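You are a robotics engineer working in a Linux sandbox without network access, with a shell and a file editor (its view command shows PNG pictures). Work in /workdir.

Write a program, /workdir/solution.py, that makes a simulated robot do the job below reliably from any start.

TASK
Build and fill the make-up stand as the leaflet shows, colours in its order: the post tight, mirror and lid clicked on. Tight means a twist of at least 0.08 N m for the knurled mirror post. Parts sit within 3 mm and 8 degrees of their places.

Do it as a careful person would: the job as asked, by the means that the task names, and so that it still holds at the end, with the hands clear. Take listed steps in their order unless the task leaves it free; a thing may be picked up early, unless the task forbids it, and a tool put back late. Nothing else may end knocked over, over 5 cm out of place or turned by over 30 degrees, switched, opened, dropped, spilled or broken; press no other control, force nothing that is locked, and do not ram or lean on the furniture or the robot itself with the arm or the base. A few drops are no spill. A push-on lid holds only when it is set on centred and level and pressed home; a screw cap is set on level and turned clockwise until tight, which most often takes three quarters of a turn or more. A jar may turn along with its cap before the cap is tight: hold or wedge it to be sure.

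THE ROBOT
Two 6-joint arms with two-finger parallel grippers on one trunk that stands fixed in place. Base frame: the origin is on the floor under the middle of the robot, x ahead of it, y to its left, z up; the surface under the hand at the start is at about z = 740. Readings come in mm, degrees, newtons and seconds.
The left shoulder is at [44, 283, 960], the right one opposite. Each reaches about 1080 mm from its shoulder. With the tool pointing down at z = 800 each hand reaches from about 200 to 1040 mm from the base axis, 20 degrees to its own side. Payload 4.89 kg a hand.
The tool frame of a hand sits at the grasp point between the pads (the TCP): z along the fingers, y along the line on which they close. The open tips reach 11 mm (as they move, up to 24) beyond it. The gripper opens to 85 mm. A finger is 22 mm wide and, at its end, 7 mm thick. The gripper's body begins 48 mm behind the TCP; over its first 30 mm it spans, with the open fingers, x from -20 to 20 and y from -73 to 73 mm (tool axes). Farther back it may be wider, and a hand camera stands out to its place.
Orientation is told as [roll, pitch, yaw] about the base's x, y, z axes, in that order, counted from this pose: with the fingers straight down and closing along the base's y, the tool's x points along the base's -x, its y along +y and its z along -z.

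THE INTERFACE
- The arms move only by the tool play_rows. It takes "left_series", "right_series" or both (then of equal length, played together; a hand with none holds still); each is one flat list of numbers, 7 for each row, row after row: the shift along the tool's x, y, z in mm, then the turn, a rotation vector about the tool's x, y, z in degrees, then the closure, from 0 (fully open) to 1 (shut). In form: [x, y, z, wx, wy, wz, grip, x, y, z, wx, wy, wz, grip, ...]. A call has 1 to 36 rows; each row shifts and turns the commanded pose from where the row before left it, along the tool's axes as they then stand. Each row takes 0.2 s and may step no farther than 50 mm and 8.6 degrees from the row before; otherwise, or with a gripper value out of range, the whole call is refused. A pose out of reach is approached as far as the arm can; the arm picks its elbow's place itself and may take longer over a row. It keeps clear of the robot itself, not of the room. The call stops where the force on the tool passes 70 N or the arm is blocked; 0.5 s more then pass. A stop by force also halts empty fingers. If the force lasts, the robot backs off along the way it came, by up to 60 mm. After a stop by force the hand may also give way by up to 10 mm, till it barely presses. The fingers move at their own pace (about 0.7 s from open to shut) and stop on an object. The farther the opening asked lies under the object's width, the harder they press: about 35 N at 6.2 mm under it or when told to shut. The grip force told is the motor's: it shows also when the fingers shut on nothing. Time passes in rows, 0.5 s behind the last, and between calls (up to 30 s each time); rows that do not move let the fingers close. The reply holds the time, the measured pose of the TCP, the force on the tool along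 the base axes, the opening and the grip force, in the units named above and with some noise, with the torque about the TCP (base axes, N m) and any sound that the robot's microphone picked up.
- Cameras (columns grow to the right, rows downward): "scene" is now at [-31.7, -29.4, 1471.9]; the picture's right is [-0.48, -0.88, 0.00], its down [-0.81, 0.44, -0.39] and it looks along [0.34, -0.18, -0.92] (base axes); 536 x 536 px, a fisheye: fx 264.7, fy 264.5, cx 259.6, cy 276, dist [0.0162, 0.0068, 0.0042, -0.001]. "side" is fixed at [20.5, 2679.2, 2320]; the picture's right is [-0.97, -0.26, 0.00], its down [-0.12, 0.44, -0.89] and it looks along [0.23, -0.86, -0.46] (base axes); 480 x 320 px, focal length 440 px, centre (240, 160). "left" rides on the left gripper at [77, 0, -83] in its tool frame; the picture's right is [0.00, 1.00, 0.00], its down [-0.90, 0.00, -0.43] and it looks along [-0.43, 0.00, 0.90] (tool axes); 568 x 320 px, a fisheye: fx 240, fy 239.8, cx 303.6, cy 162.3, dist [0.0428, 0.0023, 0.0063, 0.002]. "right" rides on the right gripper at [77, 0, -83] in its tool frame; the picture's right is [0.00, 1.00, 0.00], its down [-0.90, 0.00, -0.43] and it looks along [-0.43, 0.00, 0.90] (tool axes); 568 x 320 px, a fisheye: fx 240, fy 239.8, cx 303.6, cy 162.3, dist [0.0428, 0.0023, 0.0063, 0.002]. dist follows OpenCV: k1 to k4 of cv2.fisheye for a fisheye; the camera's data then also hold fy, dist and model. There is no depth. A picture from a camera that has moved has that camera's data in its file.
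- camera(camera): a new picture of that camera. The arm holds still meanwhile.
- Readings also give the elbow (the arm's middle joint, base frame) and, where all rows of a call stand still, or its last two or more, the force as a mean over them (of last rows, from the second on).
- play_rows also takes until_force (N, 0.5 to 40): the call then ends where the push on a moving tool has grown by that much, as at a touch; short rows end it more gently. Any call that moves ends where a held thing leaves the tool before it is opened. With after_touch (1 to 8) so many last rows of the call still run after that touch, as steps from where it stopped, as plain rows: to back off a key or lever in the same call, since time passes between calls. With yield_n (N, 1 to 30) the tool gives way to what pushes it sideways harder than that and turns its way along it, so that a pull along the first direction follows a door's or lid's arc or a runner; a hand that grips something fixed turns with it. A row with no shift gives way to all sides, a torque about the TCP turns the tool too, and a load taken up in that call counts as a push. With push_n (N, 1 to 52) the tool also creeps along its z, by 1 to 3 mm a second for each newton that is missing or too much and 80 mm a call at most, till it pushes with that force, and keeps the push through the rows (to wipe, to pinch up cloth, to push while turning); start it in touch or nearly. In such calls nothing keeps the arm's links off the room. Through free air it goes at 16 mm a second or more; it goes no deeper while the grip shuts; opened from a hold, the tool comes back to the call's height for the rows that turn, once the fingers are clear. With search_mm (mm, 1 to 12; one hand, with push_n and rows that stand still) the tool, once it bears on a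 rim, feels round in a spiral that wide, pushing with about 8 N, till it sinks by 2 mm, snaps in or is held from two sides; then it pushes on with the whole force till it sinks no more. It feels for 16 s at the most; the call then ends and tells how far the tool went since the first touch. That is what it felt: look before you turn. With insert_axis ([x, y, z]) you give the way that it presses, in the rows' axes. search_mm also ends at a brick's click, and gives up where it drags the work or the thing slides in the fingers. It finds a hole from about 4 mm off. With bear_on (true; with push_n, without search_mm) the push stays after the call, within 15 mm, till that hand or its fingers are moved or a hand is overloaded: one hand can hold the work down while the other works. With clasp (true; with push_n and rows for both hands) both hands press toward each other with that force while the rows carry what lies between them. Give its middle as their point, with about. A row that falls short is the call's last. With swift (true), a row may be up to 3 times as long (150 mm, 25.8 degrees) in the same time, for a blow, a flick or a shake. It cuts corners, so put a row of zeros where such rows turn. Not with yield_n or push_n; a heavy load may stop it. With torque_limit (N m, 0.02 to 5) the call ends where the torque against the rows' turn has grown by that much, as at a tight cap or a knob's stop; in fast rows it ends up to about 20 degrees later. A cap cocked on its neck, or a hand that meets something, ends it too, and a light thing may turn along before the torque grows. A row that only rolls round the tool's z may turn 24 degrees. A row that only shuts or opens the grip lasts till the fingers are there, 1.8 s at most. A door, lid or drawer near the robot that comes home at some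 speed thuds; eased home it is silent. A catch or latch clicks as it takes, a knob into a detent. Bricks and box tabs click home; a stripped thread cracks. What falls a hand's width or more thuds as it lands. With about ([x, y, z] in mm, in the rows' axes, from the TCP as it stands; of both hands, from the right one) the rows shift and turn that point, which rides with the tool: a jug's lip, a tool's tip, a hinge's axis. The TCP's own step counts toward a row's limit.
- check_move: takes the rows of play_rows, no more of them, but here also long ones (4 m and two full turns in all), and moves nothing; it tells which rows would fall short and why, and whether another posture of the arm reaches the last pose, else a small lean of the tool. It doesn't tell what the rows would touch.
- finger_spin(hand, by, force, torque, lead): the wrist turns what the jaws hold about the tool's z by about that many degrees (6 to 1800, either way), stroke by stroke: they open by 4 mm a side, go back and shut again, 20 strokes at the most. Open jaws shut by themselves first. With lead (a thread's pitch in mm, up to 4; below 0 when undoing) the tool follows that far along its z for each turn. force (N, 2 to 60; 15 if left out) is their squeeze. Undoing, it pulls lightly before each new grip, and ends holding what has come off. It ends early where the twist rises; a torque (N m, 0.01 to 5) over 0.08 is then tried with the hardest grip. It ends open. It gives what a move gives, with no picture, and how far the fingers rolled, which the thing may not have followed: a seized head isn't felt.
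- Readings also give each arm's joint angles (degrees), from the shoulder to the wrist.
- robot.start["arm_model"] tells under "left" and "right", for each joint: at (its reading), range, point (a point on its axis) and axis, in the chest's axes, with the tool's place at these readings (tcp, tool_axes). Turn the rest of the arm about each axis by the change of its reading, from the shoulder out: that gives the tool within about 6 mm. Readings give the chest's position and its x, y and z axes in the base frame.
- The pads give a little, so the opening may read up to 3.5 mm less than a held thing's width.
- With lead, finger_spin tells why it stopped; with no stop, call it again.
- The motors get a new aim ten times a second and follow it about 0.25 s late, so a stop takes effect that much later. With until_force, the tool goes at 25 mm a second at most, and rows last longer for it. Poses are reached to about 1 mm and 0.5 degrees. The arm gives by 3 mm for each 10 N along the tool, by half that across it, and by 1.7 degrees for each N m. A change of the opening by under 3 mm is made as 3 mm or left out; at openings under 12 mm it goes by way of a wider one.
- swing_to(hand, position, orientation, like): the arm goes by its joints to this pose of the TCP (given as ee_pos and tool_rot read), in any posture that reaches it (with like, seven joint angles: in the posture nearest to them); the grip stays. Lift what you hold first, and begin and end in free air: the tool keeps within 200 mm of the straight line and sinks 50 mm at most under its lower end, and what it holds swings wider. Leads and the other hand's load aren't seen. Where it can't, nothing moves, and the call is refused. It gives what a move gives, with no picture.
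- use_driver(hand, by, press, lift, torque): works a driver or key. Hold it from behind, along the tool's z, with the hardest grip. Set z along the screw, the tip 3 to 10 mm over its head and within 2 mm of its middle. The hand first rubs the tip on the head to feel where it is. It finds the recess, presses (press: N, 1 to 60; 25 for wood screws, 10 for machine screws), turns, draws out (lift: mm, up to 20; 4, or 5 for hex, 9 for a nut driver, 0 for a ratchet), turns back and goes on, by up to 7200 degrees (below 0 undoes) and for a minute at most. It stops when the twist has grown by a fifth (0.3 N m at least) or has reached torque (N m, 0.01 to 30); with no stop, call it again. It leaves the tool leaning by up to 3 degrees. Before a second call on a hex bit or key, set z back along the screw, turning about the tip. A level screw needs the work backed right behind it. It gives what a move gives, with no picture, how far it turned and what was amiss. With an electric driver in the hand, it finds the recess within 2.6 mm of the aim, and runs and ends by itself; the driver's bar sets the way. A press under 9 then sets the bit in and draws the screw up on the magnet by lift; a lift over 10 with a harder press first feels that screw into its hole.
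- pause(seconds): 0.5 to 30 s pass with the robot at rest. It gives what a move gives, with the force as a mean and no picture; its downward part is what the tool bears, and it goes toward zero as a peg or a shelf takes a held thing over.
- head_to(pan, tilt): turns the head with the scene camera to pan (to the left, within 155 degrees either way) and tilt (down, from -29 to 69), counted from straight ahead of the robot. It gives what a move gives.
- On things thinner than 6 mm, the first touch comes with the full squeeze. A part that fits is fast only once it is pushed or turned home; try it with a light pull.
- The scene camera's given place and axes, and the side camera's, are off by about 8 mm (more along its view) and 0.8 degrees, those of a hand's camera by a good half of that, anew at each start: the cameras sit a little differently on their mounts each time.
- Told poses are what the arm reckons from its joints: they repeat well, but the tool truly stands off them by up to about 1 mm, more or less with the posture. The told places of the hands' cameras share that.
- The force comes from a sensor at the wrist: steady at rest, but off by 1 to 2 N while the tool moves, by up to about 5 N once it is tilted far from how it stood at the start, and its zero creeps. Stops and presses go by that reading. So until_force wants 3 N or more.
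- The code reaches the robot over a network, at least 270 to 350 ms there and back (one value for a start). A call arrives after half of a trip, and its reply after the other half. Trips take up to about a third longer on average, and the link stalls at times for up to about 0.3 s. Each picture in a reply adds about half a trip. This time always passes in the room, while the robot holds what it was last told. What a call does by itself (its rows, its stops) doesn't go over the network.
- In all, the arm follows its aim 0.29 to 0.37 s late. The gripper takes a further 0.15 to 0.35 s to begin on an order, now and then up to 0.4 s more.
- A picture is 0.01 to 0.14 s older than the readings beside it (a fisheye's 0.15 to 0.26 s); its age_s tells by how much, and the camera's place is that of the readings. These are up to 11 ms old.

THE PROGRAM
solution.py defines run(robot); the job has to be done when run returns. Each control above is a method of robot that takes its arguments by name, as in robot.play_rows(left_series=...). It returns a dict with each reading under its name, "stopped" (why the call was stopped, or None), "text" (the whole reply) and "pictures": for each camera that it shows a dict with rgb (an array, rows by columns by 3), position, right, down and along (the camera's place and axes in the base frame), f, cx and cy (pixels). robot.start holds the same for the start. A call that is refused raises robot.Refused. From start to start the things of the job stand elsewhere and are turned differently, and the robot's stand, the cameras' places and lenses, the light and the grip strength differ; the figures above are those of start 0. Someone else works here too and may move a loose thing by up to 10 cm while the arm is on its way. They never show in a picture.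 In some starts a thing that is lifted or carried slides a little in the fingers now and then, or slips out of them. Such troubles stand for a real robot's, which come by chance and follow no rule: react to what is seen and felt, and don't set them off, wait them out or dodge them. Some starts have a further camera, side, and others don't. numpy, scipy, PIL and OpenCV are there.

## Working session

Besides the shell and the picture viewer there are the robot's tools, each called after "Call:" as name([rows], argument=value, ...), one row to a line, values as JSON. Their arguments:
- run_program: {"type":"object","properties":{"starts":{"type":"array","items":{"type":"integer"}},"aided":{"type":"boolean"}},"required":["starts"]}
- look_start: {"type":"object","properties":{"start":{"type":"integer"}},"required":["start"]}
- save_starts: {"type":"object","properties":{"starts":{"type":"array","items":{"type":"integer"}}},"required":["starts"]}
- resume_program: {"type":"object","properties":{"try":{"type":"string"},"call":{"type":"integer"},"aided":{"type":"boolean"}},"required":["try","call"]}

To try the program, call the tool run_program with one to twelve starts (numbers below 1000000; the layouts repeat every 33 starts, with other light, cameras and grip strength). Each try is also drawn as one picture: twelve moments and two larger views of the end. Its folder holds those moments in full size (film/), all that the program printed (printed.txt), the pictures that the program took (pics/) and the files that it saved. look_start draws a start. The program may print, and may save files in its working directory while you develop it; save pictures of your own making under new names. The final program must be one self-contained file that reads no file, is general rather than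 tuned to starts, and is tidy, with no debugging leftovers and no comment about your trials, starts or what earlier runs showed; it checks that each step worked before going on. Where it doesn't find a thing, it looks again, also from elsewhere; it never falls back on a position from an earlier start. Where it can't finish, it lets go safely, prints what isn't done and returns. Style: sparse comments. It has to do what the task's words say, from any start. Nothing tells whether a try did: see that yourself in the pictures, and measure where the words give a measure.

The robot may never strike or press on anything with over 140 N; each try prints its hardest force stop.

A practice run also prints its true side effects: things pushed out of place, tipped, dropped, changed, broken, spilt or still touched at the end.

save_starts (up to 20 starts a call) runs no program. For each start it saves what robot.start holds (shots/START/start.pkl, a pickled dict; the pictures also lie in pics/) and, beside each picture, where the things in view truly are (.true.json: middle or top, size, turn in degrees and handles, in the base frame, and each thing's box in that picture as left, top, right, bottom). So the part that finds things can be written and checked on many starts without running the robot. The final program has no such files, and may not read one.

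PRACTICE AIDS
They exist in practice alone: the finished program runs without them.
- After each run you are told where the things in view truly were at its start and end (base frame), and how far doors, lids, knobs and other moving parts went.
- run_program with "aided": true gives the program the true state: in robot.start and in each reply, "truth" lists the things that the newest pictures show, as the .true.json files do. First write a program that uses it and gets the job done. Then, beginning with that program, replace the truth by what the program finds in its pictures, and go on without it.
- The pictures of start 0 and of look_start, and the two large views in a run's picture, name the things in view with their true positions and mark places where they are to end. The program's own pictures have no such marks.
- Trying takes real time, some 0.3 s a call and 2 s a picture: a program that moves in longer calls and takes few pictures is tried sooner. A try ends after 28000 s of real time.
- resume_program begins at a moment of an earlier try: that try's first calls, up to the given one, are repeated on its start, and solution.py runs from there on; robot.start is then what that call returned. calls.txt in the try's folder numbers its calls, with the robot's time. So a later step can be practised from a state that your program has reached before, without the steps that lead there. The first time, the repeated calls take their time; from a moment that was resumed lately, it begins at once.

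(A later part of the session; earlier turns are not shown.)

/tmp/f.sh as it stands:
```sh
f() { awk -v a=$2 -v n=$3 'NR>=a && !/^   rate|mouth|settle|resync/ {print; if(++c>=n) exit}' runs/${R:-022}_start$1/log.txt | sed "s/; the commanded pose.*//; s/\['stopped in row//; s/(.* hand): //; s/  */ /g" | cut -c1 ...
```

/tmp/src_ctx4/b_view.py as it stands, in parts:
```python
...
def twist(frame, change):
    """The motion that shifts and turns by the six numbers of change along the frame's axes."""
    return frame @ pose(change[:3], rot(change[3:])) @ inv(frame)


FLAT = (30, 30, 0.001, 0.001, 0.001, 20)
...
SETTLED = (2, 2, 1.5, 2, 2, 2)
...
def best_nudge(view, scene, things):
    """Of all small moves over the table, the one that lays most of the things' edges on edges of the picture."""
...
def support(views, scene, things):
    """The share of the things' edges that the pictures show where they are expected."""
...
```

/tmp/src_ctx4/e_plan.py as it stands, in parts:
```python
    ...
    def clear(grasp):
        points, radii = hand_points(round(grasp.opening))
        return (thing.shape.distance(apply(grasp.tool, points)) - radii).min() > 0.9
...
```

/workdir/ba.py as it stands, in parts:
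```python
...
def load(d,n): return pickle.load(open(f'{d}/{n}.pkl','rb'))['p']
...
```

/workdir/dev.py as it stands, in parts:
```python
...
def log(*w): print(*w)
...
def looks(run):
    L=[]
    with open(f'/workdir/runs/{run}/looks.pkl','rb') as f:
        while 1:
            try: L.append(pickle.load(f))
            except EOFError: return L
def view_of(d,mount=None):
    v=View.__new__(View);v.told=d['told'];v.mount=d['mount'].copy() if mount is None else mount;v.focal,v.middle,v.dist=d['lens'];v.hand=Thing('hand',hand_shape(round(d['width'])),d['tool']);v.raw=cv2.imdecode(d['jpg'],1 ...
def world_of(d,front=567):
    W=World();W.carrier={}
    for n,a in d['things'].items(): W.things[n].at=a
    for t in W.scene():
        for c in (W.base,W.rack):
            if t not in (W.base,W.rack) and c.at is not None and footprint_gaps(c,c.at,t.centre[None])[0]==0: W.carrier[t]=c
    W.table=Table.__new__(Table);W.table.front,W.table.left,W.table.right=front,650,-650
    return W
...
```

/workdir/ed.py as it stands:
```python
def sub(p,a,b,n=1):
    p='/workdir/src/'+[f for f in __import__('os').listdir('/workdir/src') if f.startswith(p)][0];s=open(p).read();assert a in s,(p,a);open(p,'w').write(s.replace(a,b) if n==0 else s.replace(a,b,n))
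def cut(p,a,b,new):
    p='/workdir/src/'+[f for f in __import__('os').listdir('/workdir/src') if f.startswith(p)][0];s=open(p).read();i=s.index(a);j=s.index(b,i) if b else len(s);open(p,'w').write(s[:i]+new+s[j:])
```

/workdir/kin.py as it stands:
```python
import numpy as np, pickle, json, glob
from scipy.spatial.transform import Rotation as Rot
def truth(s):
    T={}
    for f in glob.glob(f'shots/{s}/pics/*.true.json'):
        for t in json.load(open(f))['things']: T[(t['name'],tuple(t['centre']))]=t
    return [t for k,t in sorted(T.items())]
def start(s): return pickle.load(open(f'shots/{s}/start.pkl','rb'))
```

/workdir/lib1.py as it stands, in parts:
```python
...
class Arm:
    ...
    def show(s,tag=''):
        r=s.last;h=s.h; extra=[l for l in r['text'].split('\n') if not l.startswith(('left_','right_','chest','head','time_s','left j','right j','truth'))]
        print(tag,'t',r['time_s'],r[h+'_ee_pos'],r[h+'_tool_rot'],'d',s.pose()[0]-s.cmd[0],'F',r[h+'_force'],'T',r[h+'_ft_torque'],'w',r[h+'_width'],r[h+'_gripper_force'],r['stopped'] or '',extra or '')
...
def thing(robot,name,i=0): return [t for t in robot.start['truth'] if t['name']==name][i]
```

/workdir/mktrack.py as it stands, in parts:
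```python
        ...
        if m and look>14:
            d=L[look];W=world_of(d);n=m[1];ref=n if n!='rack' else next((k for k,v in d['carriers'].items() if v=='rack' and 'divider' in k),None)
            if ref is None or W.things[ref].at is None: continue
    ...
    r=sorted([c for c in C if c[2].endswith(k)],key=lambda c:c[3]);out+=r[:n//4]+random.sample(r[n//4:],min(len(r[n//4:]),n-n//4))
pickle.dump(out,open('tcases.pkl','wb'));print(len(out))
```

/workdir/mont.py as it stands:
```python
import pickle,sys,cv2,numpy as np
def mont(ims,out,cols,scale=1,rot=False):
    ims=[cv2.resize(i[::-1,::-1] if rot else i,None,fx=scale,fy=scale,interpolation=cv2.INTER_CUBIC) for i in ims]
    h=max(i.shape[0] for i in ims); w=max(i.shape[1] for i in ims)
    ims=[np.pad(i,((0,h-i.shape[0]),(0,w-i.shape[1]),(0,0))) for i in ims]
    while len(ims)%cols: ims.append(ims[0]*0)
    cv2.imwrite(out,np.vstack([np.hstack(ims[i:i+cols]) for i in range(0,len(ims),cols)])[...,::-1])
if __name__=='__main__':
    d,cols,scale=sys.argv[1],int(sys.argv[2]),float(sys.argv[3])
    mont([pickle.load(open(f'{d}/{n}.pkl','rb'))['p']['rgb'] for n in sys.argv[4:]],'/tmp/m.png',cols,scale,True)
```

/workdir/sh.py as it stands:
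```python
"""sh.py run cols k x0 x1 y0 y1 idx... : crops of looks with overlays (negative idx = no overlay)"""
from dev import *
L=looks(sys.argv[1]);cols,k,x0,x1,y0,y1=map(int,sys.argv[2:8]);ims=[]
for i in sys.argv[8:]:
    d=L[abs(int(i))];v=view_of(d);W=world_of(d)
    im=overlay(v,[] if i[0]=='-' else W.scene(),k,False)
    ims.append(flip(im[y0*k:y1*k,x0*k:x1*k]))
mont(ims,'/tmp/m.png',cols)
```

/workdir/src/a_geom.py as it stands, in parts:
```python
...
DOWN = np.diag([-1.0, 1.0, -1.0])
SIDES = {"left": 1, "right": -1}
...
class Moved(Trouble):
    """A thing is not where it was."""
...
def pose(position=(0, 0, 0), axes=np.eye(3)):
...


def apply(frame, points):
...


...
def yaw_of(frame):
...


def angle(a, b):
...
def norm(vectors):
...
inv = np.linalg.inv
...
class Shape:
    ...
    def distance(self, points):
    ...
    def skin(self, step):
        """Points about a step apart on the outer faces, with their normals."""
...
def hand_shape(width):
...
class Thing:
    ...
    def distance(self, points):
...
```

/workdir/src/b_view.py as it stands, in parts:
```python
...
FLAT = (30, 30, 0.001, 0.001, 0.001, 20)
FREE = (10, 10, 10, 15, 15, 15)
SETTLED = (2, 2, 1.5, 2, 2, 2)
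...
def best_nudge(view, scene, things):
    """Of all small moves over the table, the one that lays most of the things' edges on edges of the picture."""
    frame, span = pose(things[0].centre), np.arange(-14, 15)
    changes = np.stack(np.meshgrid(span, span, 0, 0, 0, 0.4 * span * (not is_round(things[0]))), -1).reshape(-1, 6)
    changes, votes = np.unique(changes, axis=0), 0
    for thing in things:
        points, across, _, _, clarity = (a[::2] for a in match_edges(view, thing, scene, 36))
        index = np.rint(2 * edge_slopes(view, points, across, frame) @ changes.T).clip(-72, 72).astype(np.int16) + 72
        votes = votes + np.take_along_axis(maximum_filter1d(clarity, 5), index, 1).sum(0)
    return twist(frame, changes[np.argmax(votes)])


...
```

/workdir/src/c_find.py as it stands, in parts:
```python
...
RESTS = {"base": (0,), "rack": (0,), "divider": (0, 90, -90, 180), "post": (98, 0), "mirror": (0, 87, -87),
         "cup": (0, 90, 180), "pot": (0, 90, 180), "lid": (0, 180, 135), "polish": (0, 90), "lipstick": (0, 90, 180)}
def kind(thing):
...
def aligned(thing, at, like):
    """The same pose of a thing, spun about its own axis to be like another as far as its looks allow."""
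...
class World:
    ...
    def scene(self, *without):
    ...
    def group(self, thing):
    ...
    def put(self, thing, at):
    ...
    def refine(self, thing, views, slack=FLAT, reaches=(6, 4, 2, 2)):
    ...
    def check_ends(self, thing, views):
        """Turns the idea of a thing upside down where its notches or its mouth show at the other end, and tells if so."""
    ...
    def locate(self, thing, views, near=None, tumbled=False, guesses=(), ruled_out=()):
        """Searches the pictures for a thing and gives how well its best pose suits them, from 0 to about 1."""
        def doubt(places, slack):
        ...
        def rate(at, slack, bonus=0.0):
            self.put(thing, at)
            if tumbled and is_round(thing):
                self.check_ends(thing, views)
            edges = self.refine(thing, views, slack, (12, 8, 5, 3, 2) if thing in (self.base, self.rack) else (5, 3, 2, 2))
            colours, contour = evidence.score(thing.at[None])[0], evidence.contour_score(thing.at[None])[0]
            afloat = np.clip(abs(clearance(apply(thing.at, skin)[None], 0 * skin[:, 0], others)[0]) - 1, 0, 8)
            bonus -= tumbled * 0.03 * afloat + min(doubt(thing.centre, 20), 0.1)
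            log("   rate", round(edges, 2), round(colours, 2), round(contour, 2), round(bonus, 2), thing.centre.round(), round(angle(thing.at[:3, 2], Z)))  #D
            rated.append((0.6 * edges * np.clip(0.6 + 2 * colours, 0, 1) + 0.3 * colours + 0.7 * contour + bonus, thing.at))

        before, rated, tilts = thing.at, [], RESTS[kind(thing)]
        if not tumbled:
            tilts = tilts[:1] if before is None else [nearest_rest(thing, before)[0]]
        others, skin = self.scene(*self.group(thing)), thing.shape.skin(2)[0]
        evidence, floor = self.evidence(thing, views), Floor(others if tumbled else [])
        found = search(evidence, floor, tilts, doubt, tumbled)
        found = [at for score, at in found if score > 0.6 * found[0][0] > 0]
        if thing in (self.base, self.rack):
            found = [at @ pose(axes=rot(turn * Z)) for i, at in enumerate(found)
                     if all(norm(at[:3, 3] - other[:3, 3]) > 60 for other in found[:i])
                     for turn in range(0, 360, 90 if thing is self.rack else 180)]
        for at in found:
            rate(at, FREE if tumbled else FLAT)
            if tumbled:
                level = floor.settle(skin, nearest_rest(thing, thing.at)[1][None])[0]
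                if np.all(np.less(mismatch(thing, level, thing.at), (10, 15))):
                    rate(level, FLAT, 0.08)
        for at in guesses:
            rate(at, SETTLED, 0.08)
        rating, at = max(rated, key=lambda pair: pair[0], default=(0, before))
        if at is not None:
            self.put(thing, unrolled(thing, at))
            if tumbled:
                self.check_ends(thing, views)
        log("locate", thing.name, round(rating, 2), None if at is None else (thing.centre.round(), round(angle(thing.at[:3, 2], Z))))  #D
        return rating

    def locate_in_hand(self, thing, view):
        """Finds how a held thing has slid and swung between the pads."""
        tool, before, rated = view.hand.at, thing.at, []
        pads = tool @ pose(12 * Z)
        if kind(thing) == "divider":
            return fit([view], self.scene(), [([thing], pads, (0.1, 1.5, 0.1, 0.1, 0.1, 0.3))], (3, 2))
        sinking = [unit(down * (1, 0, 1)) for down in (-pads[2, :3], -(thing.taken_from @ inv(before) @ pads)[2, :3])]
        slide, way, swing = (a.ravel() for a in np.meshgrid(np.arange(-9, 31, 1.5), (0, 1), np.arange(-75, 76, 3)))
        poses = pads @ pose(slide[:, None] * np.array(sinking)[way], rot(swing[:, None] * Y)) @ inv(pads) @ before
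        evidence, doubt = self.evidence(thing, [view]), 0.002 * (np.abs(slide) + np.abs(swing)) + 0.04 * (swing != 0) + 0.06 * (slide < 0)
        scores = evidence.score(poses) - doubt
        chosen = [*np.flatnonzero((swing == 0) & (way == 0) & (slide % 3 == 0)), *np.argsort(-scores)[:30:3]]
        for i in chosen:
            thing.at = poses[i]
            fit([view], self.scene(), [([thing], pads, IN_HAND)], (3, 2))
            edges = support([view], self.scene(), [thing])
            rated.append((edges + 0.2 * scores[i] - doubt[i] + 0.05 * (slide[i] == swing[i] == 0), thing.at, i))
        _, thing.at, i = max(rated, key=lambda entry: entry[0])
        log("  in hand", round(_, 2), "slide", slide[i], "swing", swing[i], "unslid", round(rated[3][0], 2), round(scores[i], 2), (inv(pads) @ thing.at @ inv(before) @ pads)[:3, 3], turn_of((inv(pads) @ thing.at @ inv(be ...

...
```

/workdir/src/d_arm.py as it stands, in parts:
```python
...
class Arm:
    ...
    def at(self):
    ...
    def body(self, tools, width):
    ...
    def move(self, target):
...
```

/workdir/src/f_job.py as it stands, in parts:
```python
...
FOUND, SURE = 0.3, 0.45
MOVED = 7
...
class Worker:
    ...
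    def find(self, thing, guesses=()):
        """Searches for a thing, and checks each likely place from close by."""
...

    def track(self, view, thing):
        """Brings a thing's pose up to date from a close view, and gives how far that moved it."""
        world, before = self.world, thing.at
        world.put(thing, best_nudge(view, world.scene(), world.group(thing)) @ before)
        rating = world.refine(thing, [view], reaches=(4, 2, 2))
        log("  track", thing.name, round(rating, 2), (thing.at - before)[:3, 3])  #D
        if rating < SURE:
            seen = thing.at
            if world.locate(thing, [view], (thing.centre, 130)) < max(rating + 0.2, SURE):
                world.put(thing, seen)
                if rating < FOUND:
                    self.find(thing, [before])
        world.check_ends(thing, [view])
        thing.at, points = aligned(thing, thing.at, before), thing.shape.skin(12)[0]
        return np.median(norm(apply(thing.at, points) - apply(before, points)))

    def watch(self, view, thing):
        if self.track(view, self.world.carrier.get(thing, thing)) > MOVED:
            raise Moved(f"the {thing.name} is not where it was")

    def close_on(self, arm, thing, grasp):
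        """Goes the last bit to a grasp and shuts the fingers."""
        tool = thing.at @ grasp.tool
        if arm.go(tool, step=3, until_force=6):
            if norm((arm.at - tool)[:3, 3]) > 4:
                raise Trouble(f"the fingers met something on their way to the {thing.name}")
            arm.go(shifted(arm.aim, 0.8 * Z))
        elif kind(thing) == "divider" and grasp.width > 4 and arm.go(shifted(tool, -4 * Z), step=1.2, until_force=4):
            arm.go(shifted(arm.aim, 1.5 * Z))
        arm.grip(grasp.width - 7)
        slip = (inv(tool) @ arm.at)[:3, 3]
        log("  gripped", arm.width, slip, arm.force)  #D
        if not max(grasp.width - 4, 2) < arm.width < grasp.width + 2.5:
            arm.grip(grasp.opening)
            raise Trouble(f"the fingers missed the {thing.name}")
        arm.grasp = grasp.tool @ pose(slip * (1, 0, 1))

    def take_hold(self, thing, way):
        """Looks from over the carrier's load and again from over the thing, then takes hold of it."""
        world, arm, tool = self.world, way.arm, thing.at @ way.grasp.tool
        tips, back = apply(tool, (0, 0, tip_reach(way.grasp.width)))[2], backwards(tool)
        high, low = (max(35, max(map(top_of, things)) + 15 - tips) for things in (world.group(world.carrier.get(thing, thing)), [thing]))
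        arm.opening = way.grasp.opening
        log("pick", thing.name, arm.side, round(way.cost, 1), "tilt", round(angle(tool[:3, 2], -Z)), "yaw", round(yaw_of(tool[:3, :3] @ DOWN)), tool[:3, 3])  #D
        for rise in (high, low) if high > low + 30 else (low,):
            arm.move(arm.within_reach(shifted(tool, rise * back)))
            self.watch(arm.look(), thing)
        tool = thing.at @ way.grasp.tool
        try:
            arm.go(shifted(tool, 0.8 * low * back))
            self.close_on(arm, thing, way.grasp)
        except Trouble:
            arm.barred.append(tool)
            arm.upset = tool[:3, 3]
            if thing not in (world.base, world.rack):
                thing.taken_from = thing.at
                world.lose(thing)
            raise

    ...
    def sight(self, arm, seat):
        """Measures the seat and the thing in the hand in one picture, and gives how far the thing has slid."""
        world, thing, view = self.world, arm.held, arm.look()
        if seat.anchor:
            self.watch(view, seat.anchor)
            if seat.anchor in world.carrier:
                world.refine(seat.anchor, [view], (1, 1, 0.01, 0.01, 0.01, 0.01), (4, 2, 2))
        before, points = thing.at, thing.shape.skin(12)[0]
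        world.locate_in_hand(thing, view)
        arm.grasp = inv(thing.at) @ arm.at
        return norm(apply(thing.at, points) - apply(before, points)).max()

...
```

```bash
cd /workdir; grep -n -A8 'look 70 ' runs/022_start139/log.txt | cut -c1-100; cat > /tmp/e.py <<'E'
import sys; sys.path.insert(0,'/workdir')
from ed import *
sub('b','''    changes, votes = np.unique(changes, axis=0), 0
''','''    changes, votes, count = np.unique(changes, axis=0), 0, 0
''')
sub('b','''        votes = votes + np.take_along_axis(maximum_filter1d(clarity, 5), index, 1).sum(0)
    return twist(frame, changes[np.argmax(votes)])''','''        votes, count = votes + np.take_along_axis(maximum_filter1d(clarity, 5), index, 1).sum(0), count + len(points)
    return twist(frame, changes[np.argmax(votes - 0.008 * count * norm(changes))])''')
sub('b','FREE = (10,','NEARBY = (2, 2, 0.001, 0.001, 0.001, 2)\nFREE = (10,')
sub('c','''            bonus -= tumbled * 0.03 * afloat + min(doubt(thing.centre, 20), 0.1)
''','''            bonus -= tumbled * 0.03 * afloat + min(doubt(thing.centre, 20), 0.1)
            bonus -= 0.2 * (carrier and before is not None and angle(before[:3, 0], thing.at[:3, 0]) > 45)
''')
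sub('c','''        before, rated, tilts = thing.at, [], RESTS[kind(thing)]''','''        before, rated, tilts, carrier = thing.at, [], RESTS[kind(thing)], thing in (self.base, self.rack)''')
sub('c','''(12, 8, 5, 3, 2) if thing in (self.base, self.rack) else''','''(12, 8, 5, 3, 2) if carrier else''')
sub('c','''        if thing in (self.base, self.rack):
            found =''','''        if carrier:
            found =''')
sub('c','''    def locate_in_hand(''','''    def track(self, thing, view):
        """Brings a thing's pose up to date from a close view, and gives how well its edges then show."""
        before = thing.at
        self.put(thing, best_nudge(view, self.scene(), self.group(thing)) @ before)
        rating, seen = self.refine(thing, [view], NEARBY, (4, 2, 2)), thing.at
        if rating < 0.55:
            self.locate(thing, [view], (thing.centre, 130))
            elsewhere = support([view], self.scene(), self.group(thing))
            log("  elsewhere", round(rating, 2), round(elsewhere, 2), (thing.at - before)[:3, 3])  #D
            if elsewhere > rating + 0.08:
                rating, seen = elsewhere, thing.at
        self.put(thing, aligned(thing, seen, before))
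        return rating

    def locate_in_hand(''')
E
python /tmp/e.py; cat > tb.py <<'E'
"""tb.py : tracking benchmark"""
import dev
from dev import *
from multiprocessing import Pool
LOG=[];dev.log=lambda *a:LOG.append(a)
C=pickle.load(open('tcases.pkl','rb'))
def one(i):
    run,look,n,r,d=C[i];rng=np.random.default_rng(i);v=view_of(d);out=[]
    for size in (0,rng.uniform(4,14),rng.uniform(15,100)):
        W=world_of(d);W.carrier={W.things[a]:W.things[b] for a,b in d['carriers'].items()};t=W.things[n];true=t.at
        a=rng.uniform(0,7);turn=rng.uniform(-1,1)*min(size/2,20)
        W.put(t,twist(pose(t.centre),np.array([size*np.cos(a),size*np.sin(a),0,0,0,turn]))@true);LOG.clear()
        rating=W.track(t,v);P=t.shape.skin(12)[0];e=np.median(norm(apply(aligned(t,t.at,true),P)-apply(true,P)))
        el=[a[1:3] for a in LOG if a[0]=='  elsewhere']
        out.append((i,run[9:],look,n,round(size),round(e,1),round(rating,2),el[0] if el else None))
    return out
ids=range(len(C)) if len(sys.argv)<2 else map(int,sys.argv[1:])
R=Pool(2).map(one,ids,1);pickle.dump(R,open('/tmp/tb.pkl','wb'))
for k in range(3):
    bad=[r[k] for r in R if r[k][5]>5];print(k,'wrong',len(bad),'unnoticed',sum(b[6]>=FOUND for b in bad),'needless find',sum(r[k][6]<FOUND and r[k][5]<=5 for r in R))
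    for b in bad:
        if b[6]>=FOUND: print('  ',*b)
E
export OMP_NUM_THREADS=1 OPENBLAS_NUM_THREADS=1; time timeout 570 python tb.py 2>&1 | cut -c1-150 | tail -50
```

```text
324:  look 70 left 1040.0 [785.2 256.2 820.6]
325-  track rack 0.37 [ 1.04 -0.07  0.  ]
326-   rate 0.21 0.74 0.46 0.01 [867. 224. 750.] 0
327-   rate 0.37 0.66 0.45 0.01 [868. 224. 750.] 0
328-   rate 0.39 0.7 0.43 0.01 [867. 224. 749.] 0
329-   rate 0.28 0.68 0.41 0.01 [868. 224. 750.] 0
330-locate rack 0.75 (array([867., 224., 749.]), 0)
331-TROUBLE the third short divider is not where it was
332-pick third short divider left 4.3 tilt 0 yaw 20 [835.9  140.78 786.17]
0 wrong 0 unnoticed 0 needless find 1
1 wrong 9 unnoticed 6 needless find 0
   55 131 39 rack 12 9.3 0.31 (0.31, 0.37)
   105 139 35 first short divider 10 9.2 0.38 (0.21, 0.38)
   112 122 72 third short divider 5 5.4 0.85 None
   119 125 50 long divider 14 9.4 0.43 (0.43, 0.41)
   122 122 36 first short divider 12 11.7 0.77 None
   154 129 194 pot 10 54.0 0.63 (0.41, 0.63)
2 wrong 32 unnoticed 27 needless find 1
   35 126 32 base 54 43.4 0.63 (0.08, 0.63)
   41 122 19 base 80 77.3 0.52 (0.17, 0.52)
   100 125 22 long divider 66 8.1 0.33 (0.03, 0.33)
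   101 125 23 long divider 46 7.8 0.36 (0.07, 0.36)
   102 130 22 long divider 65 14.9 0.31 (0.03, 0.31)
   105 139 35 first short divider 99 9.2 0.38 (0.03, 0.38)
   107 130 112 third short divider 56 108.4 0.5 (0.09, 0.5)
   110 131 64 second short divider 59 8.4 0.76 (0.26, 0.76)
   112 122 72 third short divider 87 5.2 0.88 (0.02, 0.88)
   113 128 31 long divider 28 33.5 0.52 (0.52, 0.0)
   114 128 64 first short divider 27 26.0 0.62 None
   115 139 62 second short divider 66 75.1 0.43 (0.43, 0.0)
   117 125 65 first short divider 28 25.6 0.69 (0.4, 0.69)
   119 125 50 long divider 77 8.1 0.44 (0.02, 0.44)
   120 125 158 third short divider 20 25.4 0.47 (0.47, 0.0)
   122 122 36 first short divider 30 7.8 0.82 (0.2, 0.82)
   123 143 56 second short divider 20 19.2 0.75 None
   125 126 87 third short divider 57 20.5 0.76 (0.0, 0.76)
   126 126 45 first short divider 95 8.2 0.58 (0.2, 0.58)
   129 126 27 long divider 35 36.1 0.78 None
   130 139 91 post 22 23.6 0.36 (0.12, 0.36)
   149 155 104 cup 37 62.8 0.93 (0.05, 0.93)
   150 114 62 pot 94 92.5 0.31 (0.31, 0.38)
   152 125 190 pot 37 53.8 0.54 (0.22, 0.54)
   153 123 82 pot 61 53.4 0.44 (0.02, 0.44)
   154 129 194 pot 71 54.0 0.63 (0.05, 0.63)
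   170 129 267 red lipstick 96 215.0 0.34 (0.0, 0.34)
real	5m58.215s
user	11m28.250s
sys	0m3.411s
```

```bash
cd /workdir; cat > /tmp/e.py <<'E'
import sys; sys.path.insert(0,'/workdir')
from ed import *
cut('f','    def track(self','    def close_on(','''    def track(self, view, thing):
        """Brings a thing's pose up to date, looking all round if in doubt, and gives how far that moved it."""
        world, before, points = self.world, thing.at, thing.shape.skin(12)[0]

        def shift():
            return np.median(norm(apply(thing.at, points) - apply(before, points)))
        rating = world.track(thing, view)
        log("  track", thing.name, round(rating, 2), (thing.at - before)[:3, 3])  #D
        if world.check_ends(thing, [view]) or rating < FOUND or shift() > MOVED:
            self.find(thing, [before, thing.at])
            thing.at = aligned(thing, thing.at, before)
        return shift()

    def watch(self, arm, thing):
        """Makes sure that a thing is still where it was, and gives the picture."""
        view, here, opening = arm.look(), arm.aim, arm.opening
        if self.track(view, self.world.carrier.get(thing, thing)) > MOVED:
            raise Moved(f"the {thing.name} is not where it was")
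        if arm.aim is here:
            return view
        arm.opening = opening
        arm.move(here)
        return arm.look()

''')
sub('f','self.watch(arm.look(), thing)','self.watch(arm, thing)')
sub('f','''        world, thing, view = self.world, arm.held, arm.look()
        if seat.anchor:
            self.watch(view, seat.anchor)
            if seat.anchor in world.carrier:
                world.refine(seat.anchor, [view], (1, 1, 0.01, 0.01, 0.01, 0.01), (4, 2, 2))
''','''        world, thing = self.world, arm.held
        view = self.watch(arm, seat.anchor) if seat.anchor else arm.look()
        if seat.anchor in world.carrier:
            world.refine(seat.anchor, [view], (1, 1, 0.01, 0.01, 0.01, 0.01), (4, 2, 2))
''')
sub('c','''        for at in guesses:
            rate(at, SETTLED, 0.08)''','''        for at in guesses:
            rate(at, SETTLED if tumbled else FLAT, 0.08)''')
E
python /tmp/e.py; . /tmp/f.sh; grep -n -c NOCLICK runs/022_*/log.txt | tr '\n' ' '; echo; f 139 660 32; f 139 725 42;  f 129 1140 40
```

```text
runs/022_start125/log.txt:1 runs/022_start126/log.txt:1 runs/022_start127/log.txt:2 runs/022_start128/log.txt:2 runs/022_start129/log.txt:2 runs/022_start130/log.txt:2 runs/022_start131/log.txt:1 runs/022_start138/log.txt:0 runs/022_start139/log.txt:6 runs/022_start142/log.txt:2 runs/022_start143/log.txt:0 runs/022_start155/log.txt:1 
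 track pot 0.53 [ 1.66 3.91 -0. ]
 gripped 47.6 [ 0.19 -0.85 0.75] [-0.5 -0.9 0. ]
place pot right 1.7 yaw -15 [ 903.34 -121.8 754. ]
 look 124 right 1897.6 [ 904. -122.7 831.1]
 track base 0.5 [0.6 0.85 0. ]
 in hand 0.76 slide 0.0 swing 0 unslid 0.76 0.69 [-0.55 -0.34 -0.6 ] [ 0. 0.13 -0. ]
 look 125 right 1903.3 [ 904.3 -120.6 813.4]
 track base 0.56 [0.13 0.09 0. ]
 in hand 0.71 slide 0.0 swing 0 unslid 0.71 0.64 [-0.07 0.2 0.18] [-0.02 0.09 -0. ]
 right 1912.2 [ 903.7 -119.3 800.8] [-0.4 -0.8 0.5] 47.2 []
 lowered [ 0.29 0.43 -0.62]
 look 126 right 1917.3 [ 904.2 -119.2 845.4]
 track base 0.49 [-0.23 0.03 0. ]
 seated pot 0.63 0.36 [ 0.03 0.59 -0.18] 0.3
pick lid right 3.9 tilt 15 yaw -8 [ 973.98 -409.67 776.59]
 look 127 right 1930.3 [ 973.6 -411. 811.8]
 track lid 0.71 [-0.39 1.7 0. ]
 gripped 11.2 [ 0. -1.25 -0.11] [-0.3 -0.4 -0.4]
TROUBLE the fingers missed the lid
 look 128 right 1949.4 [ 947. -422.8 950.2]
 look 129 right 1955.3 [ 946.5 -409.3 950.3]
 look 130 right 1961.2 [ 946.8 -394.6 950.3]
 look 131 right 1970.8 [ 955.2 -424. 930.2]
 look 132 right 1976.8 [ 955.1 -409.2 930.1]
 look 133 right 1982.7 [ 955.7 -395. 930. ]
locate lid 1.28 (array([ 920., -389., 752.]), 0)
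 look 134 right 1996.2 [ 917.8 -404.6 823.9]
 look 135 right 2002.1 [ 905.1 -390.9 823.9]
 look 136 right 2008.0 [ 917. -375.6 823.8]
locate lid 1.27 (array([ 921., -389., 752.]), 0)
pick lid right 2.8 tilt 0 yaw -6 [ 920.85 -389.21 777.22]
 look 137 right 2019.8 [ 920.5 -390.3 812.2]

locate lid 1.27 (array([ 933., -189., 752.]), 0)
pick lid right 3.7 tilt 0 yaw -34 [ 933.03 -188.51 777.22]
 look 144 right 2090.1 [ 933.7 -188.8 812.1]
 track lid 0.79 [0.02 0.23 0. ]
 gripped 17.6 [-1.05 -0.04 0.22] [-0.6 -0.4 0. ]
place lid right 2.1 yaw -30 [ 904.73 -119.87 803.82]
 look 145 right 2108.6 [ 905.9 -120.7 869.5]
 track base 0.44 [0.29 0.13 0. ]
locate base 0.63 (array([816., -47., 755.]), 0)
 in hand 0.83 slide 0.0 swing 0 unslid 0.83 0.67 [-0.16 -0.48 -0.26] [ 0. -0.03 -0. ]
 look 146 right 2115.3 [ 906.8 -120.7 852.8]
 track base 0.46 [-0.11 0.04 0. ]
 in hand 0.83 slide 0.0 swing 0 unslid 0.83 0.62 [ 0.22 -0.21 0.02] [ 0. -0. 0.]
 right 2123.0 [ 906.1 -119.4 841.4] [-0.2 -0.7 0.8] 17.6 []
 lowered [-0.21 0.5 -0.81]
NOCLICK
 right 2135.1 [ 904.8 -119.9 854.4] [-0.4 -0.3 0.3] 0.0 ['heard: snap']
 lowered [-0.51 0.15 -1.79]
 press [ 904.8 -119.8 854.3] [-0.8 -0.4 3.4]
 press [ 904.9 -119.8 854.3] [-1.4 -0.7 6.5]
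 press [ 905. -119.8 854.2] [-1.6 -0.8 9.9]
 press [ 905.2 -119.7 854.2] [-2.3 -1.2 13.4]
 press [ 905.4 -119.9 854.1] [-3.2 -0.9 17. ]
 press [ 905.6 -119.8 854.1] [-3.7 -1.6 20. ]
 press [ 905.6 -120.2 854. ] [-4.4 -0.4 23.2]
 press [ 905.8 -120. 854. ] [-5.5 -1.9 26.6]
 press [ 905.5 -119.9 854. ] [-4.4 -2.4 29.5]
 press [ 905.6 -119.9 853.9] [-5. -2.3 33.2]
 press [ 905.8 -120. 853.9] [-6.7 -2.6 36.4]
 press [ 905.7 -119.8 853.9] [-6. -3.6 39.2]
 press [ 905.9 -120.1 853.9] [-7.3 -2.7 42.7]
TROUBLE the lid does not click on
pick lid right 4.0 tilt 0 yaw -30 [ 904.35 -119.76 841.03]
 look 147 right 2165.0 [ 904.7 -120.2 875.4]
 track lid 0.71 [ 1.44 -0.41 0. ]
 gripped 18.0 [-1.01 -0.14 0.44] [-0.1 -0.4 0.5]
DROP lid 0 1 2175.5 [ 906. -120. 845.]
TROUBLE the lid was dropped
 look 148 right 2184.7 [ 908.9 -135.7 929.6]
 look 149 right 2190.6 [ 892.6 -126.1 929.8]
 look 150 right 2196.5 [ 899.6 -107.3 929.7]
locate lid 1.02 (array([ 905., -121., 817.]), 1)

pick lid right 1.8 tilt 0 yaw 0 [ 771.46 -317.9 777.22]
 look 201 right 2203.9 [ 771.5 -317.5 812.5]
 track lid 0.81 [0.39 3.88 0. ]
 gripped 17.6 [ 0.35 0.11 -0.38] [-0.4 -1.5 0.4]
place lid right 1.1 yaw -9 [733.98 83.76 803.74]
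 look 202 right 2225.9 [731.6 83.3 870.4]
 track base 0.57 [ 0.21 -0.26 0. ]
 in hand 0.48 slide 7.5 swing -15 unslid 0.46 0.51 [ 0.1 -0.56 7.56] [ 0.01 -14.97 0. ]
place lid right 2.2 yaw -24 [734.1 83.43 803.74]
 look 203 right 2230.8 [736.5 81.4 876.9]
 track base 0.63 [-0.66 0.63 0. ]
 in hand 0.59 slide 0.0 swing 0 unslid 0.59 0.46 [-0.06 -0.26 -0.02] [ 0.01 -0.01 0. ]
 look 204 right 2235.7 [736. 82.2 860. ]
 track base 0.62 [-0.04 -0.3 -0. ]
 in hand 0.57 slide 0.0 swing 0 unslid 0.57 0.64 [-0.2 -0.36 -0.15] [ 0.01 -0.04 -0. ]
 right 2244.7 [737.9 82.3 843.2] [ 0.2 -1.3 0.9] 17.6 []
 lowered [-1.69 0.24 4.69]
NOCLICK
 right 2256.2 [737.6 80.1 856. ] [-0.3 -1.7 0.1] 0.0 []
 lowered [ 1.67 -0.33 -3.98]
 press [737.4 80. 855.7] [ 0.6 -2.3 2.9]
 press [737.7 80.1 855.5] [-0.7 -2.8 6.6]
 press [737.5 80.2 855.5] [ 0. -2.8 8.5]
 press [737.5 80.2 855.3] [-0.5 -3.1 12.5]
 press [737.7 80.3 855.2] [-0.4 -3.3 15.7]
 press [737.9 80.3 855.1] [-0.8 -3.7 19.5]
 press [738.1 80.2 854.9] [-2.2 -4.3 23.2]
 press [738.4 80.2 854.8] [-2.8 -4.6 27. ]
 press [738.1 80.1 854.7] [-1.2 -4.4 28.8]
 press [738.2 80. 854.6] [-0.8 -3.9 32.1]
 press [738.3 80. 854.6] [-2. -4.6 36.7]
 press [738.4 80. 854.5] [-2.4 -4.8 40. ]
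 press [738.5 79.9 854.4] [-3.6 -5.3 43.7]
TROUBLE the lid does not click on
pick lid left 1.9 tilt 2 yaw -24 [732.87 83.07 840.94]
 look 205 left 2296.9 [731.8 81.7 876. ]
 track lid 0.44 [ 1.09 -1.52 0. ]
locate lid 0.07 (array([736., 76., 752.]), 0)
 gripped 17.6 [ 0.67 -0.36 -0.08] [ 0.8 1.1 -0.5]
place lid left 1.0 yaw -24 [733.57 83.93 803.74]
```

```bash
cd /workdir; . /tmp/f.sh; python tv.py 022_start129 202 204 2>&1 | cut -c1-200; f 143 735 75 | grep -v '^ look'
```

```text
202 r base [-1.   2.2 -0.1] -0.2 tilt 0 0 |
203 r base [-0.1  2.5 -0.1] -0.3 tilt 0 0 |
204 r base [-0.9  2.2 -0.3] -0.2 tilt 0 0 |
 gripped 46.8 [-0.36 -0.35 -0.48] [-1.1 1.6 1.7]
place pot right 1.9 yaw 13 [ 815.07 -137.93 754. ]
 track base 0.73 [-0.57 0.49 -0. ]
 in hand 0.97 slide 0.0 swing 0 unslid 0.97 0.6 [-0.21 -0.23 -0.11] [ 0.04 -0. -0.03]
 track base 0.77 [ 0.21 0.12 -0. ]
 in hand 0.84 slide 0.0 swing 0 unslid 0.84 0.71 [0.03 0. 0.04] [ 0.04 -0.02 -0.03]
 right 2155.4 [ 812.3 -137.7 800.8] [-0.1 1.9 2. ] 46.5 []
 lowered [-0.12 -0.05 0.66]
 track base 0.72 [-0.42 -0.35 -0. ]
 seated pot 0.73 0.66 [ 0. 0.48 -1.18] 1.0
pick lid right 3.8 tilt 15 yaw 7 [ 924.62 -109.56 776.59]
 track lid 0.78 [-0.29 0.54 0. ]
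 gripped 17.5 [-0.01 -0.06 -0.94] [-0.2 2.6 4.3]
 right 2185.4 [ 854.7 -127.2 899.5] [-0.7 2.1 1.9] 26.5 ['heard: thud']
DROP lid 5 12 2185.4 [ 860. -126. 874.]
TROUBLE the lid was dropped
locate lid 1.26 (array([ 884., -135., 752.]), 0)
locate lid 0.91 (array([ 884., -135., 752.]), 0)
pick lid right 1.6 tilt 0 yaw 3 [ 883.92 -135.09 777.22]
 track lid 0.14 [0.41 0.25 0. ]
locate lid 0.18 (array([832., -16., 752.]), 0)
locate lid 0.72 (array([ 884., -135., 752.]), 1)
locate lid 0.18 (array([ 813., -109., 796.]), 157)
locate lid 0.62 (array([ 884., -135., 752.]), 1)
locate lid 0.16 (array([ 806., -131., 766.]), 134)
locate lid 0.62 (array([ 884., -135., 752.]), 1)
locate lid 0.18 (array([ 815., -129., 768.]), 132)
locate lid 0.17 (array([ 804., -130., 771.]), 137)
locate lid 0.17 (array([ 812., -124., 789.]), 82)
locate lid 0.13 (array([831., 18., 765.]), 5)
locate lid -0.02 (array([839., -25., 848.]), 144)
locate lid 0.15 (array([682., 155., 763.]), 135)
```

```bash
cd /workdir; . /tmp/f.sh; grep -n -E 'track lid 0.14|FAIL|TROUBLE' runs/022_start143/log.txt | sed -n 1,14p | cut -c1-100; f 143 783 16;  awk 'NR>783 && /TROUBLE|^pick|^place|knocked|locate (pot|base)|FAIL|  seated|gripped/ {print; if(++c>=22) exit}' runs/022_start143/log.txt | cut -c1-130
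```

```text
93:TROUBLE the first short divider was dropped
142:TROUBLE the first short divider slipped out of the fingers
227:TROUBLE the second short divider does not go in
229:TROUBLE the second short divider was dropped
255:TROUBLE the second short divider slipped out of the fingers
308:TROUBLE the third short divider was dropped
342:TROUBLE the third short divider was dropped
405:TROUBLE the post was dropped
452:TROUBLE the mirror was dropped
502:TROUBLE the mirror slipped out of the fingers
631:TROUBLE the cup was dropped
693:TROUBLE the pot was dropped
759:TROUBLE the lid was dropped
780:  track lid 0.14 [0.41 0.25 0.  ]
locate lid 0.18 (array([832., -16., 752.]), 0)
 look 166 right 2261.6 [ 886.9 -149.5 930.2]
 look 167 right 2267.5 [ 870.2 -140. 930. ]
 look 168 right 2273.3 [ 877.1 -121.7 930.5]
locate lid 0.72 (array([ 884., -135., 752.]), 1)
 look 169 right 2294.6 [ 886.8 -150. 823.4]
 look 170 right 2300.4 [ 870.2 -140.8 823.7]
 look 171 right 2306.2 [ 876.7 -122.2 823.7]
locate lid 0.18 (array([ 813., -109., 796.]), 157)
locate lid 0.62 (array([ 884., -135., 752.]), 1)
 look 172 right 2324.6 [ 887.3 -149.9 823.4]
 look 173 right 2330.4 [ 870.8 -140.5 823.8]
 look 174 right 2336.2 [ 877. -122.4 823.8]
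locate lid 0.16 (array([ 806., -131., 766.]), 134)
locate lid 0.62 (array([ 884., -135., 752.]), 1)
 look 175 right 2355.0 [ 886.8 -150.1 823.1]

TROUBLE the lid can't be found
TROUBLE the left hand met something
knocked pot -0.3006403001699523
locate pot 0.78 (array([ 873., -136.,  784.]), 74)
pick pot right 26.4 tilt 43 yaw -171 [ 881.97 -144.32  794.45]
  gripped 48.0 [ 0.2  -1.45  0.12] [0.1 1.9 3.3]
place pot right 11.2 yaw -90 [ 900. -320.  740.]
FAIL pot TimeoutError()
pick red polish right 2.1 tilt 0 yaw 2 [ 934.45 -224.91  810.26]
  gripped 16.0 [-0.27  0.5   0.16] [-1.7  2.6  0.3]
place red polish right 0.8 yaw 6 [781.63  21.75 754.  ]
  seated red polish 0.79 0.49 [-0.    0.55  0.36] 0.3
pick orange polish right 2.0 tilt 0 yaw -8 [ 674.42 -435.76  810.26]
  gripped 16.0 [-0.56  0.43 -0.64] [-2.2  2.5  0.8]
place orange polish right 1.4 yaw 6 [785.67 -13.54 754.  ]
TROUBLE the orange polish slipped out of the fingers
pick orange polish right 10.7 tilt 60 yaw -103 [ 656.46 -517.6   764.53]
  gripped 16.0 [-0.28  0.47  0.58] [0.2 2.7 2.1]
place orange polish right 3.7 yaw 51 [785.67 -13.54 754.  ]
  seated orange polish 0.82 0.45 [ 0.56  0.25 -0.11] 0.4
pick pink polish left 7.2 tilt 30 yaw -82 [929.63  19.37 808.35]
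  gripped 16.0 [-0.43  0.33  0.65] [1.1 2.2 1.2]
```

```bash
cd /workdir; python sh.py 022_start143 3 1 0 568 0 320 165 166 167 169 170 171; python tv.py 022_start143 164 166 lid pot | cut -c1-200;  grep -n -B8 -A3 'left hand met' runs/022_start143/log.txt | grep -v rate | cut -c1-170 | head -30
```

```text
164 r base [ -1.6   5.8 -10.2] 1.1 tilt 9 0 | pot [-3.5  9.9 -4.7] 89.1 tilt 9 1 |
165 r base [-3.   1.3 -0.2] 1.1 tilt 0 0 | pot [-26.4  -0.6  -4.7] 57.1 tilt 72 1 |
166 r base [-0.9 -3.1 -0.2] 1.1 tilt 0 0 | pot [  3.4 -26.1  -4.7] 57.1 tilt 72 1 |
1019-  look 213 left 2776.4 [767.4  48.6 837.9]
1020-  look 214 left 2784.7 [763.2  67.2 837.7]
1021-   left 2790.5 [782.8  74.5 848.2] [0.3 1.6 1.9] 85.0 []
1022-short left [780.81  74.69 838.7 ] [782.8  74.5 848.2] stopped in row 18 (left hand): the force on the tool changed by as much as was asked; the commanded pose now li
1023-chest position: [-0.3, 0.1, 959.8]
1024-chest axes: [[1.0, 0.0, 0.0001], [0.0, 1.0, 0.0], [-0.0001, 0.0, 1.0]]
1025-head pan, tilt: [-2.1, 43.1]
1026-stopped in row 18 (left hand): the force on the tool changed by as much as was asked; the commanded pose now lies on the row's line, as far along as the tool got
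1027:TROUBLE the left hand met something
1028-  look 215 left 2803.9 [774.3  61.7 949.5]
1029-  look 216 left 2809.8 [769.4  80.7 949.2]
1030-  look 217 left 2815.7 [786.3  88.1 949.5]
```

View /tmp/m.png

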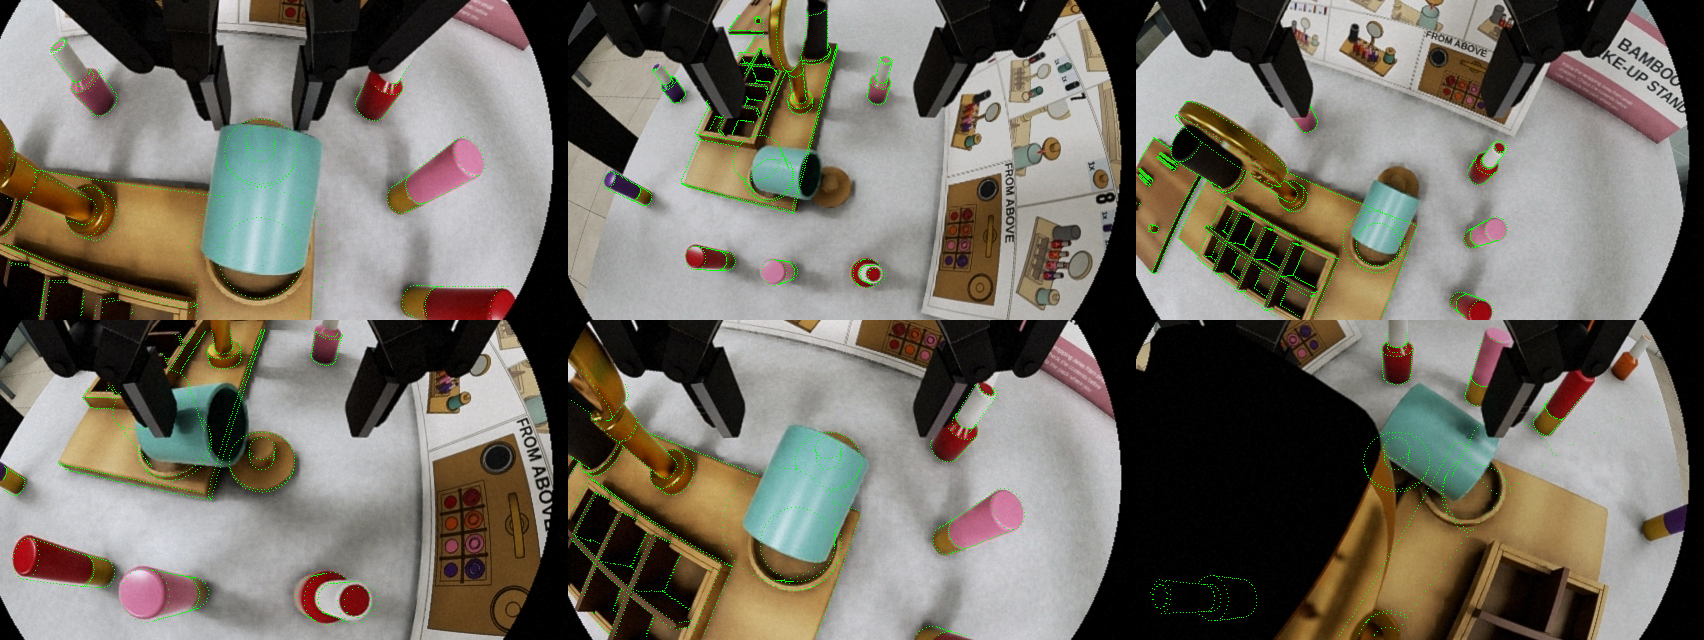

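```bash
cd /workdir; cat > /tmp/q.py <<'E'
import sys; sys.path.insert(0,'/workdir')
from dev import *
L=looks('022_start143')
class R: start={s+k:v for s in SIDES for k,v in (('_ee_pos',[0,0,0]),('_tool_rot',[0,0,0]),('_width',80))}
for i in (164,171,213,214):
    d=L[i];W=world_of(d);a=Arm(R,d['side'],W);T=d['tool']
    print(i,d['side'],T[:3,3],round(yaw_of(T[:3,:3]@DOWN)),[ (t['name'][:6],t['tilt']) for t in d['truth'] if t['tilt']])
    for n in ('mirror','cup'):
        m=W.things[n];P,r=a.body(T[None],d['width']);g=m.distance(P[0])-r
        Q=apply(inv(T)@m.at,m.shape.skin(4)[0]);j=hand_shape(85).distance(Q).argmin()
        print('  ',n,round(g.min(),1),apply(inv(T),P[0,g.argmin()]),'nearest pt',Q[j],'top',Q[Q[:,2].argmin()])
E
python /tmp/q.py 2>&1 | tail -22 | cut -c1-200; . /tmp/f.sh; f 143 765 14; python sh.py 022_start143 2 1 0 568 0 320 163 164 171 214
```

```text
164 right [ 876.6 -122.   822.9] -61 [('bamboo', 9), ('long d', 10), ('short ', 9), ('short ', 9), ('short ', 9), ('black ', 9), ('teal c', 9), ('knurle', 9)]
   mirror -11.5 [ 98.   0. -88.] nearest pt [ 87.17  -1.45 -97.2 ] top [  99.51    6.06 -100.23]
   cup 103.3 [ 98.  22. -88.] nearest pt [177.43  45.37 -15.1 ] top [183.47  67.1  -15.16]
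171 right [ 876.7 -122.2  823.7] -61 [('bamboo', 5), ('long d', 6), ('short ', 5), ('short ', 5), ('short ', 5), ('black ', 5), ('teal c', 78), ('knurle', 5)]
   mirror -11.6 [ 98.   0. -88.] nearest pt [ 87.69   1.92 -95.94] top [100.18   9.24 -98.86]
   cup 105.5 [ 98.  22. -88.] nearest pt [179.06  43.79 -13.04] top [179.06  43.79 -13.04]
213 left [767.4  48.6 837.9] 53 [('teal c', 75)]
   mirror -8.0 [-14.  -74.5 -38. ] nearest pt [-11.95 -72.06 -50.71] top [  14.   -107.82  -86.12]
   cup 28.9 [-11.  -42.5  11. ] nearest pt [-38.49 -33.46  10.87] top [-63.99 -51.1   -0.83]
214 left [763.2  67.2 837.7] -26 [('teal c', 75)]
   mirror 43.6 [-37.95 -12.65 -78.  ] nearest pt [-86.15 -17.   -63.12] top [-116.04  -47.39  -86.04]
   cup 14.9 [-11.    42.5   -0.46] nearest pt [-25.93  42.9   -0.71] top [-69.07  27.    -0.83]
locate lid 1.26 (array([ 884., -135., 752.]), 0)
 look 162 right 2224.9 [ 886. -150.7 824. ]
 look 163 right 2230.8 [ 869.8 -140.5 824. ]
 look 164 right 2239.1 [ 876.6 -122. 822.9]
locate lid 0.91 (array([ 884., -135., 752.]), 0)
pick lid right 1.6 tilt 0 yaw 3 [ 883.92 -135.09 777.22]
 look 165 right 2252.9 [ 883.9 -135.4 812.4]
 track lid 0.14 [0.41 0.25 0. ]
locate lid 0.18 (array([832., -16., 752.]), 0)
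 look 166 right 2261.6 [ 886.9 -149.5 930.2]
 look 167 right 2267.5 [ 870.2 -140. 930. ]
 look 168 right 2273.3 [ 877.1 -121.7 930.5]
locate lid 0.72 (array([ 884., -135., 752.]), 1)
 look 169 right 2294.6 [ 886.8 -150. 823.4]
```

View /tmp/m.png

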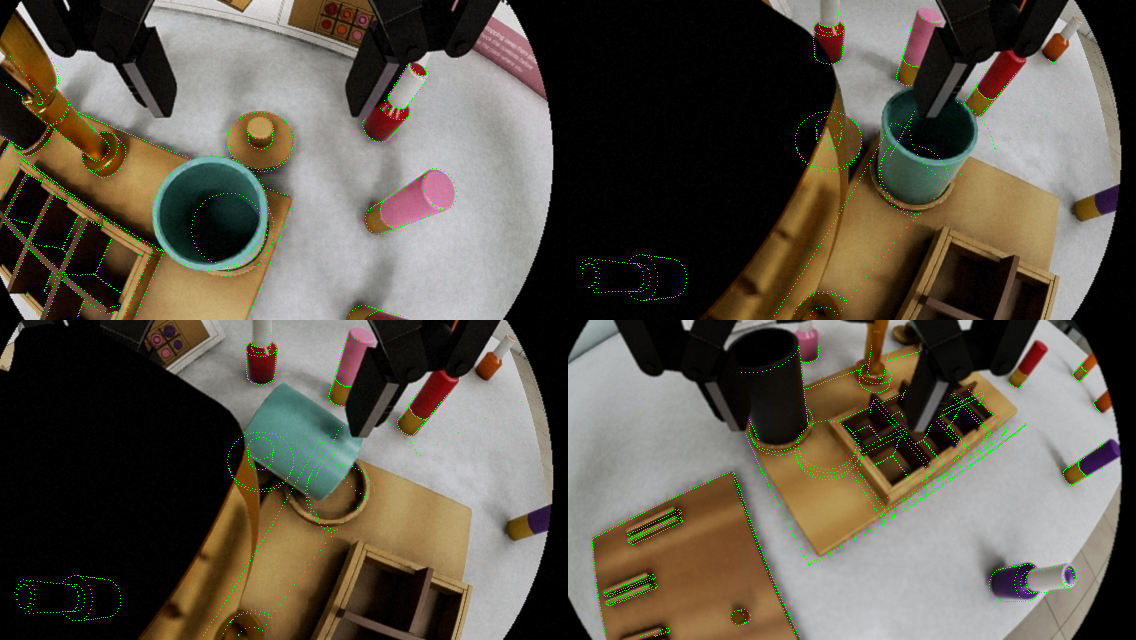

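```bash
cd /workdir; cat > clr.py <<'E'
"""clr.py glob : looks at which the hand had little room"""
from dev import *
class R: start={s+k:v for s in SIDES for k,v in (('_ee_pos',[0,0,0]),('_tool_rot',[0,0,0]),('_width',80))}
for dn in sorted(glob.glob('runs/'+sys.argv[1]+'*')):
    out=[]
    for i,d in enumerate(looks(dn[5:])):
        W=world_of(d);a=Arm(R,d['side'],W);P,r=a.body(d['tool'][None],d['width'])
        g={t.name:(t.distance(P[0])-r).min() for t in W.scene() if not(d['held'] and d['held'][0]==t.name) and norm(t.centre-d['tool'][:3,3])<350}
        if g and min(g.values())<1.5: n=min(g,key=g.get);out.append(f"{i}{'h' if d['held'] else ''}w{d['width']:.0f}:{n[:8]}{g[n]:.0f}")
        if any(t['tilt'] for t in d['truth'] or [] if 'base' in t['name']): out.append(f'{i}TILT')
    print(dn[5:],*out)
E
python clr.py '02[12]' 2>&1 | cut -c1-330
```

```text
021_start110
021_start113
021_start114
021_start116
021_start117
021_start118
021_start119
021_start120
021_start121
021_start122
021_start123
021_start124
022_start125 87w85:mirror-5 94w85:mirror-6 96w85:mirror-4 100w85:mirror-7 102w85:mirror-6 210w85:cup-1
022_start126 22w85:mirror-4 84w85:cup-1 85w85:cup-1
022_start127 138w85:mirror-3 261w85:mirror-12 261TILT
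022_start128 145w85:mirror0 262w85:mirror-2
022_start129 118w85:mirror-4 118TILT 119TILT 141w85:mirror-4 264w85:mirror-7 266w85:mirror-9
022_start130 143w85:mirror-6
022_start131 19w85:mirror-3 21w85:mirror-0 45w85:mirror0 244w85:mirror-7
022_start138 23w85:mirror-5
022_start139 204w85:mirror-2 206w85:mirror-4 231w85:mirror-8 234w85:mirror-1
022_start142 190w85:mirror-3 231w85:mirror0
022_start143 75w85:mirror-1 163w85:mirror-9 164w85:mirror-12 164TILT 170w85:mirror-7 171w85:mirror-12 171TILT 173w85:mirror-8 174w85:mirror-11 174TILT 176w85:mirror-8 177w85:mirror-12 177TILT 188w85:mirror-8 204w85:mirror-7 211w85:mirror-7 212w85:mirror-12 212TILT 213w85:mirror-8 251w85:mirror-0 260w85:mirror-0 262w85:mirror-11 
022_start155
```

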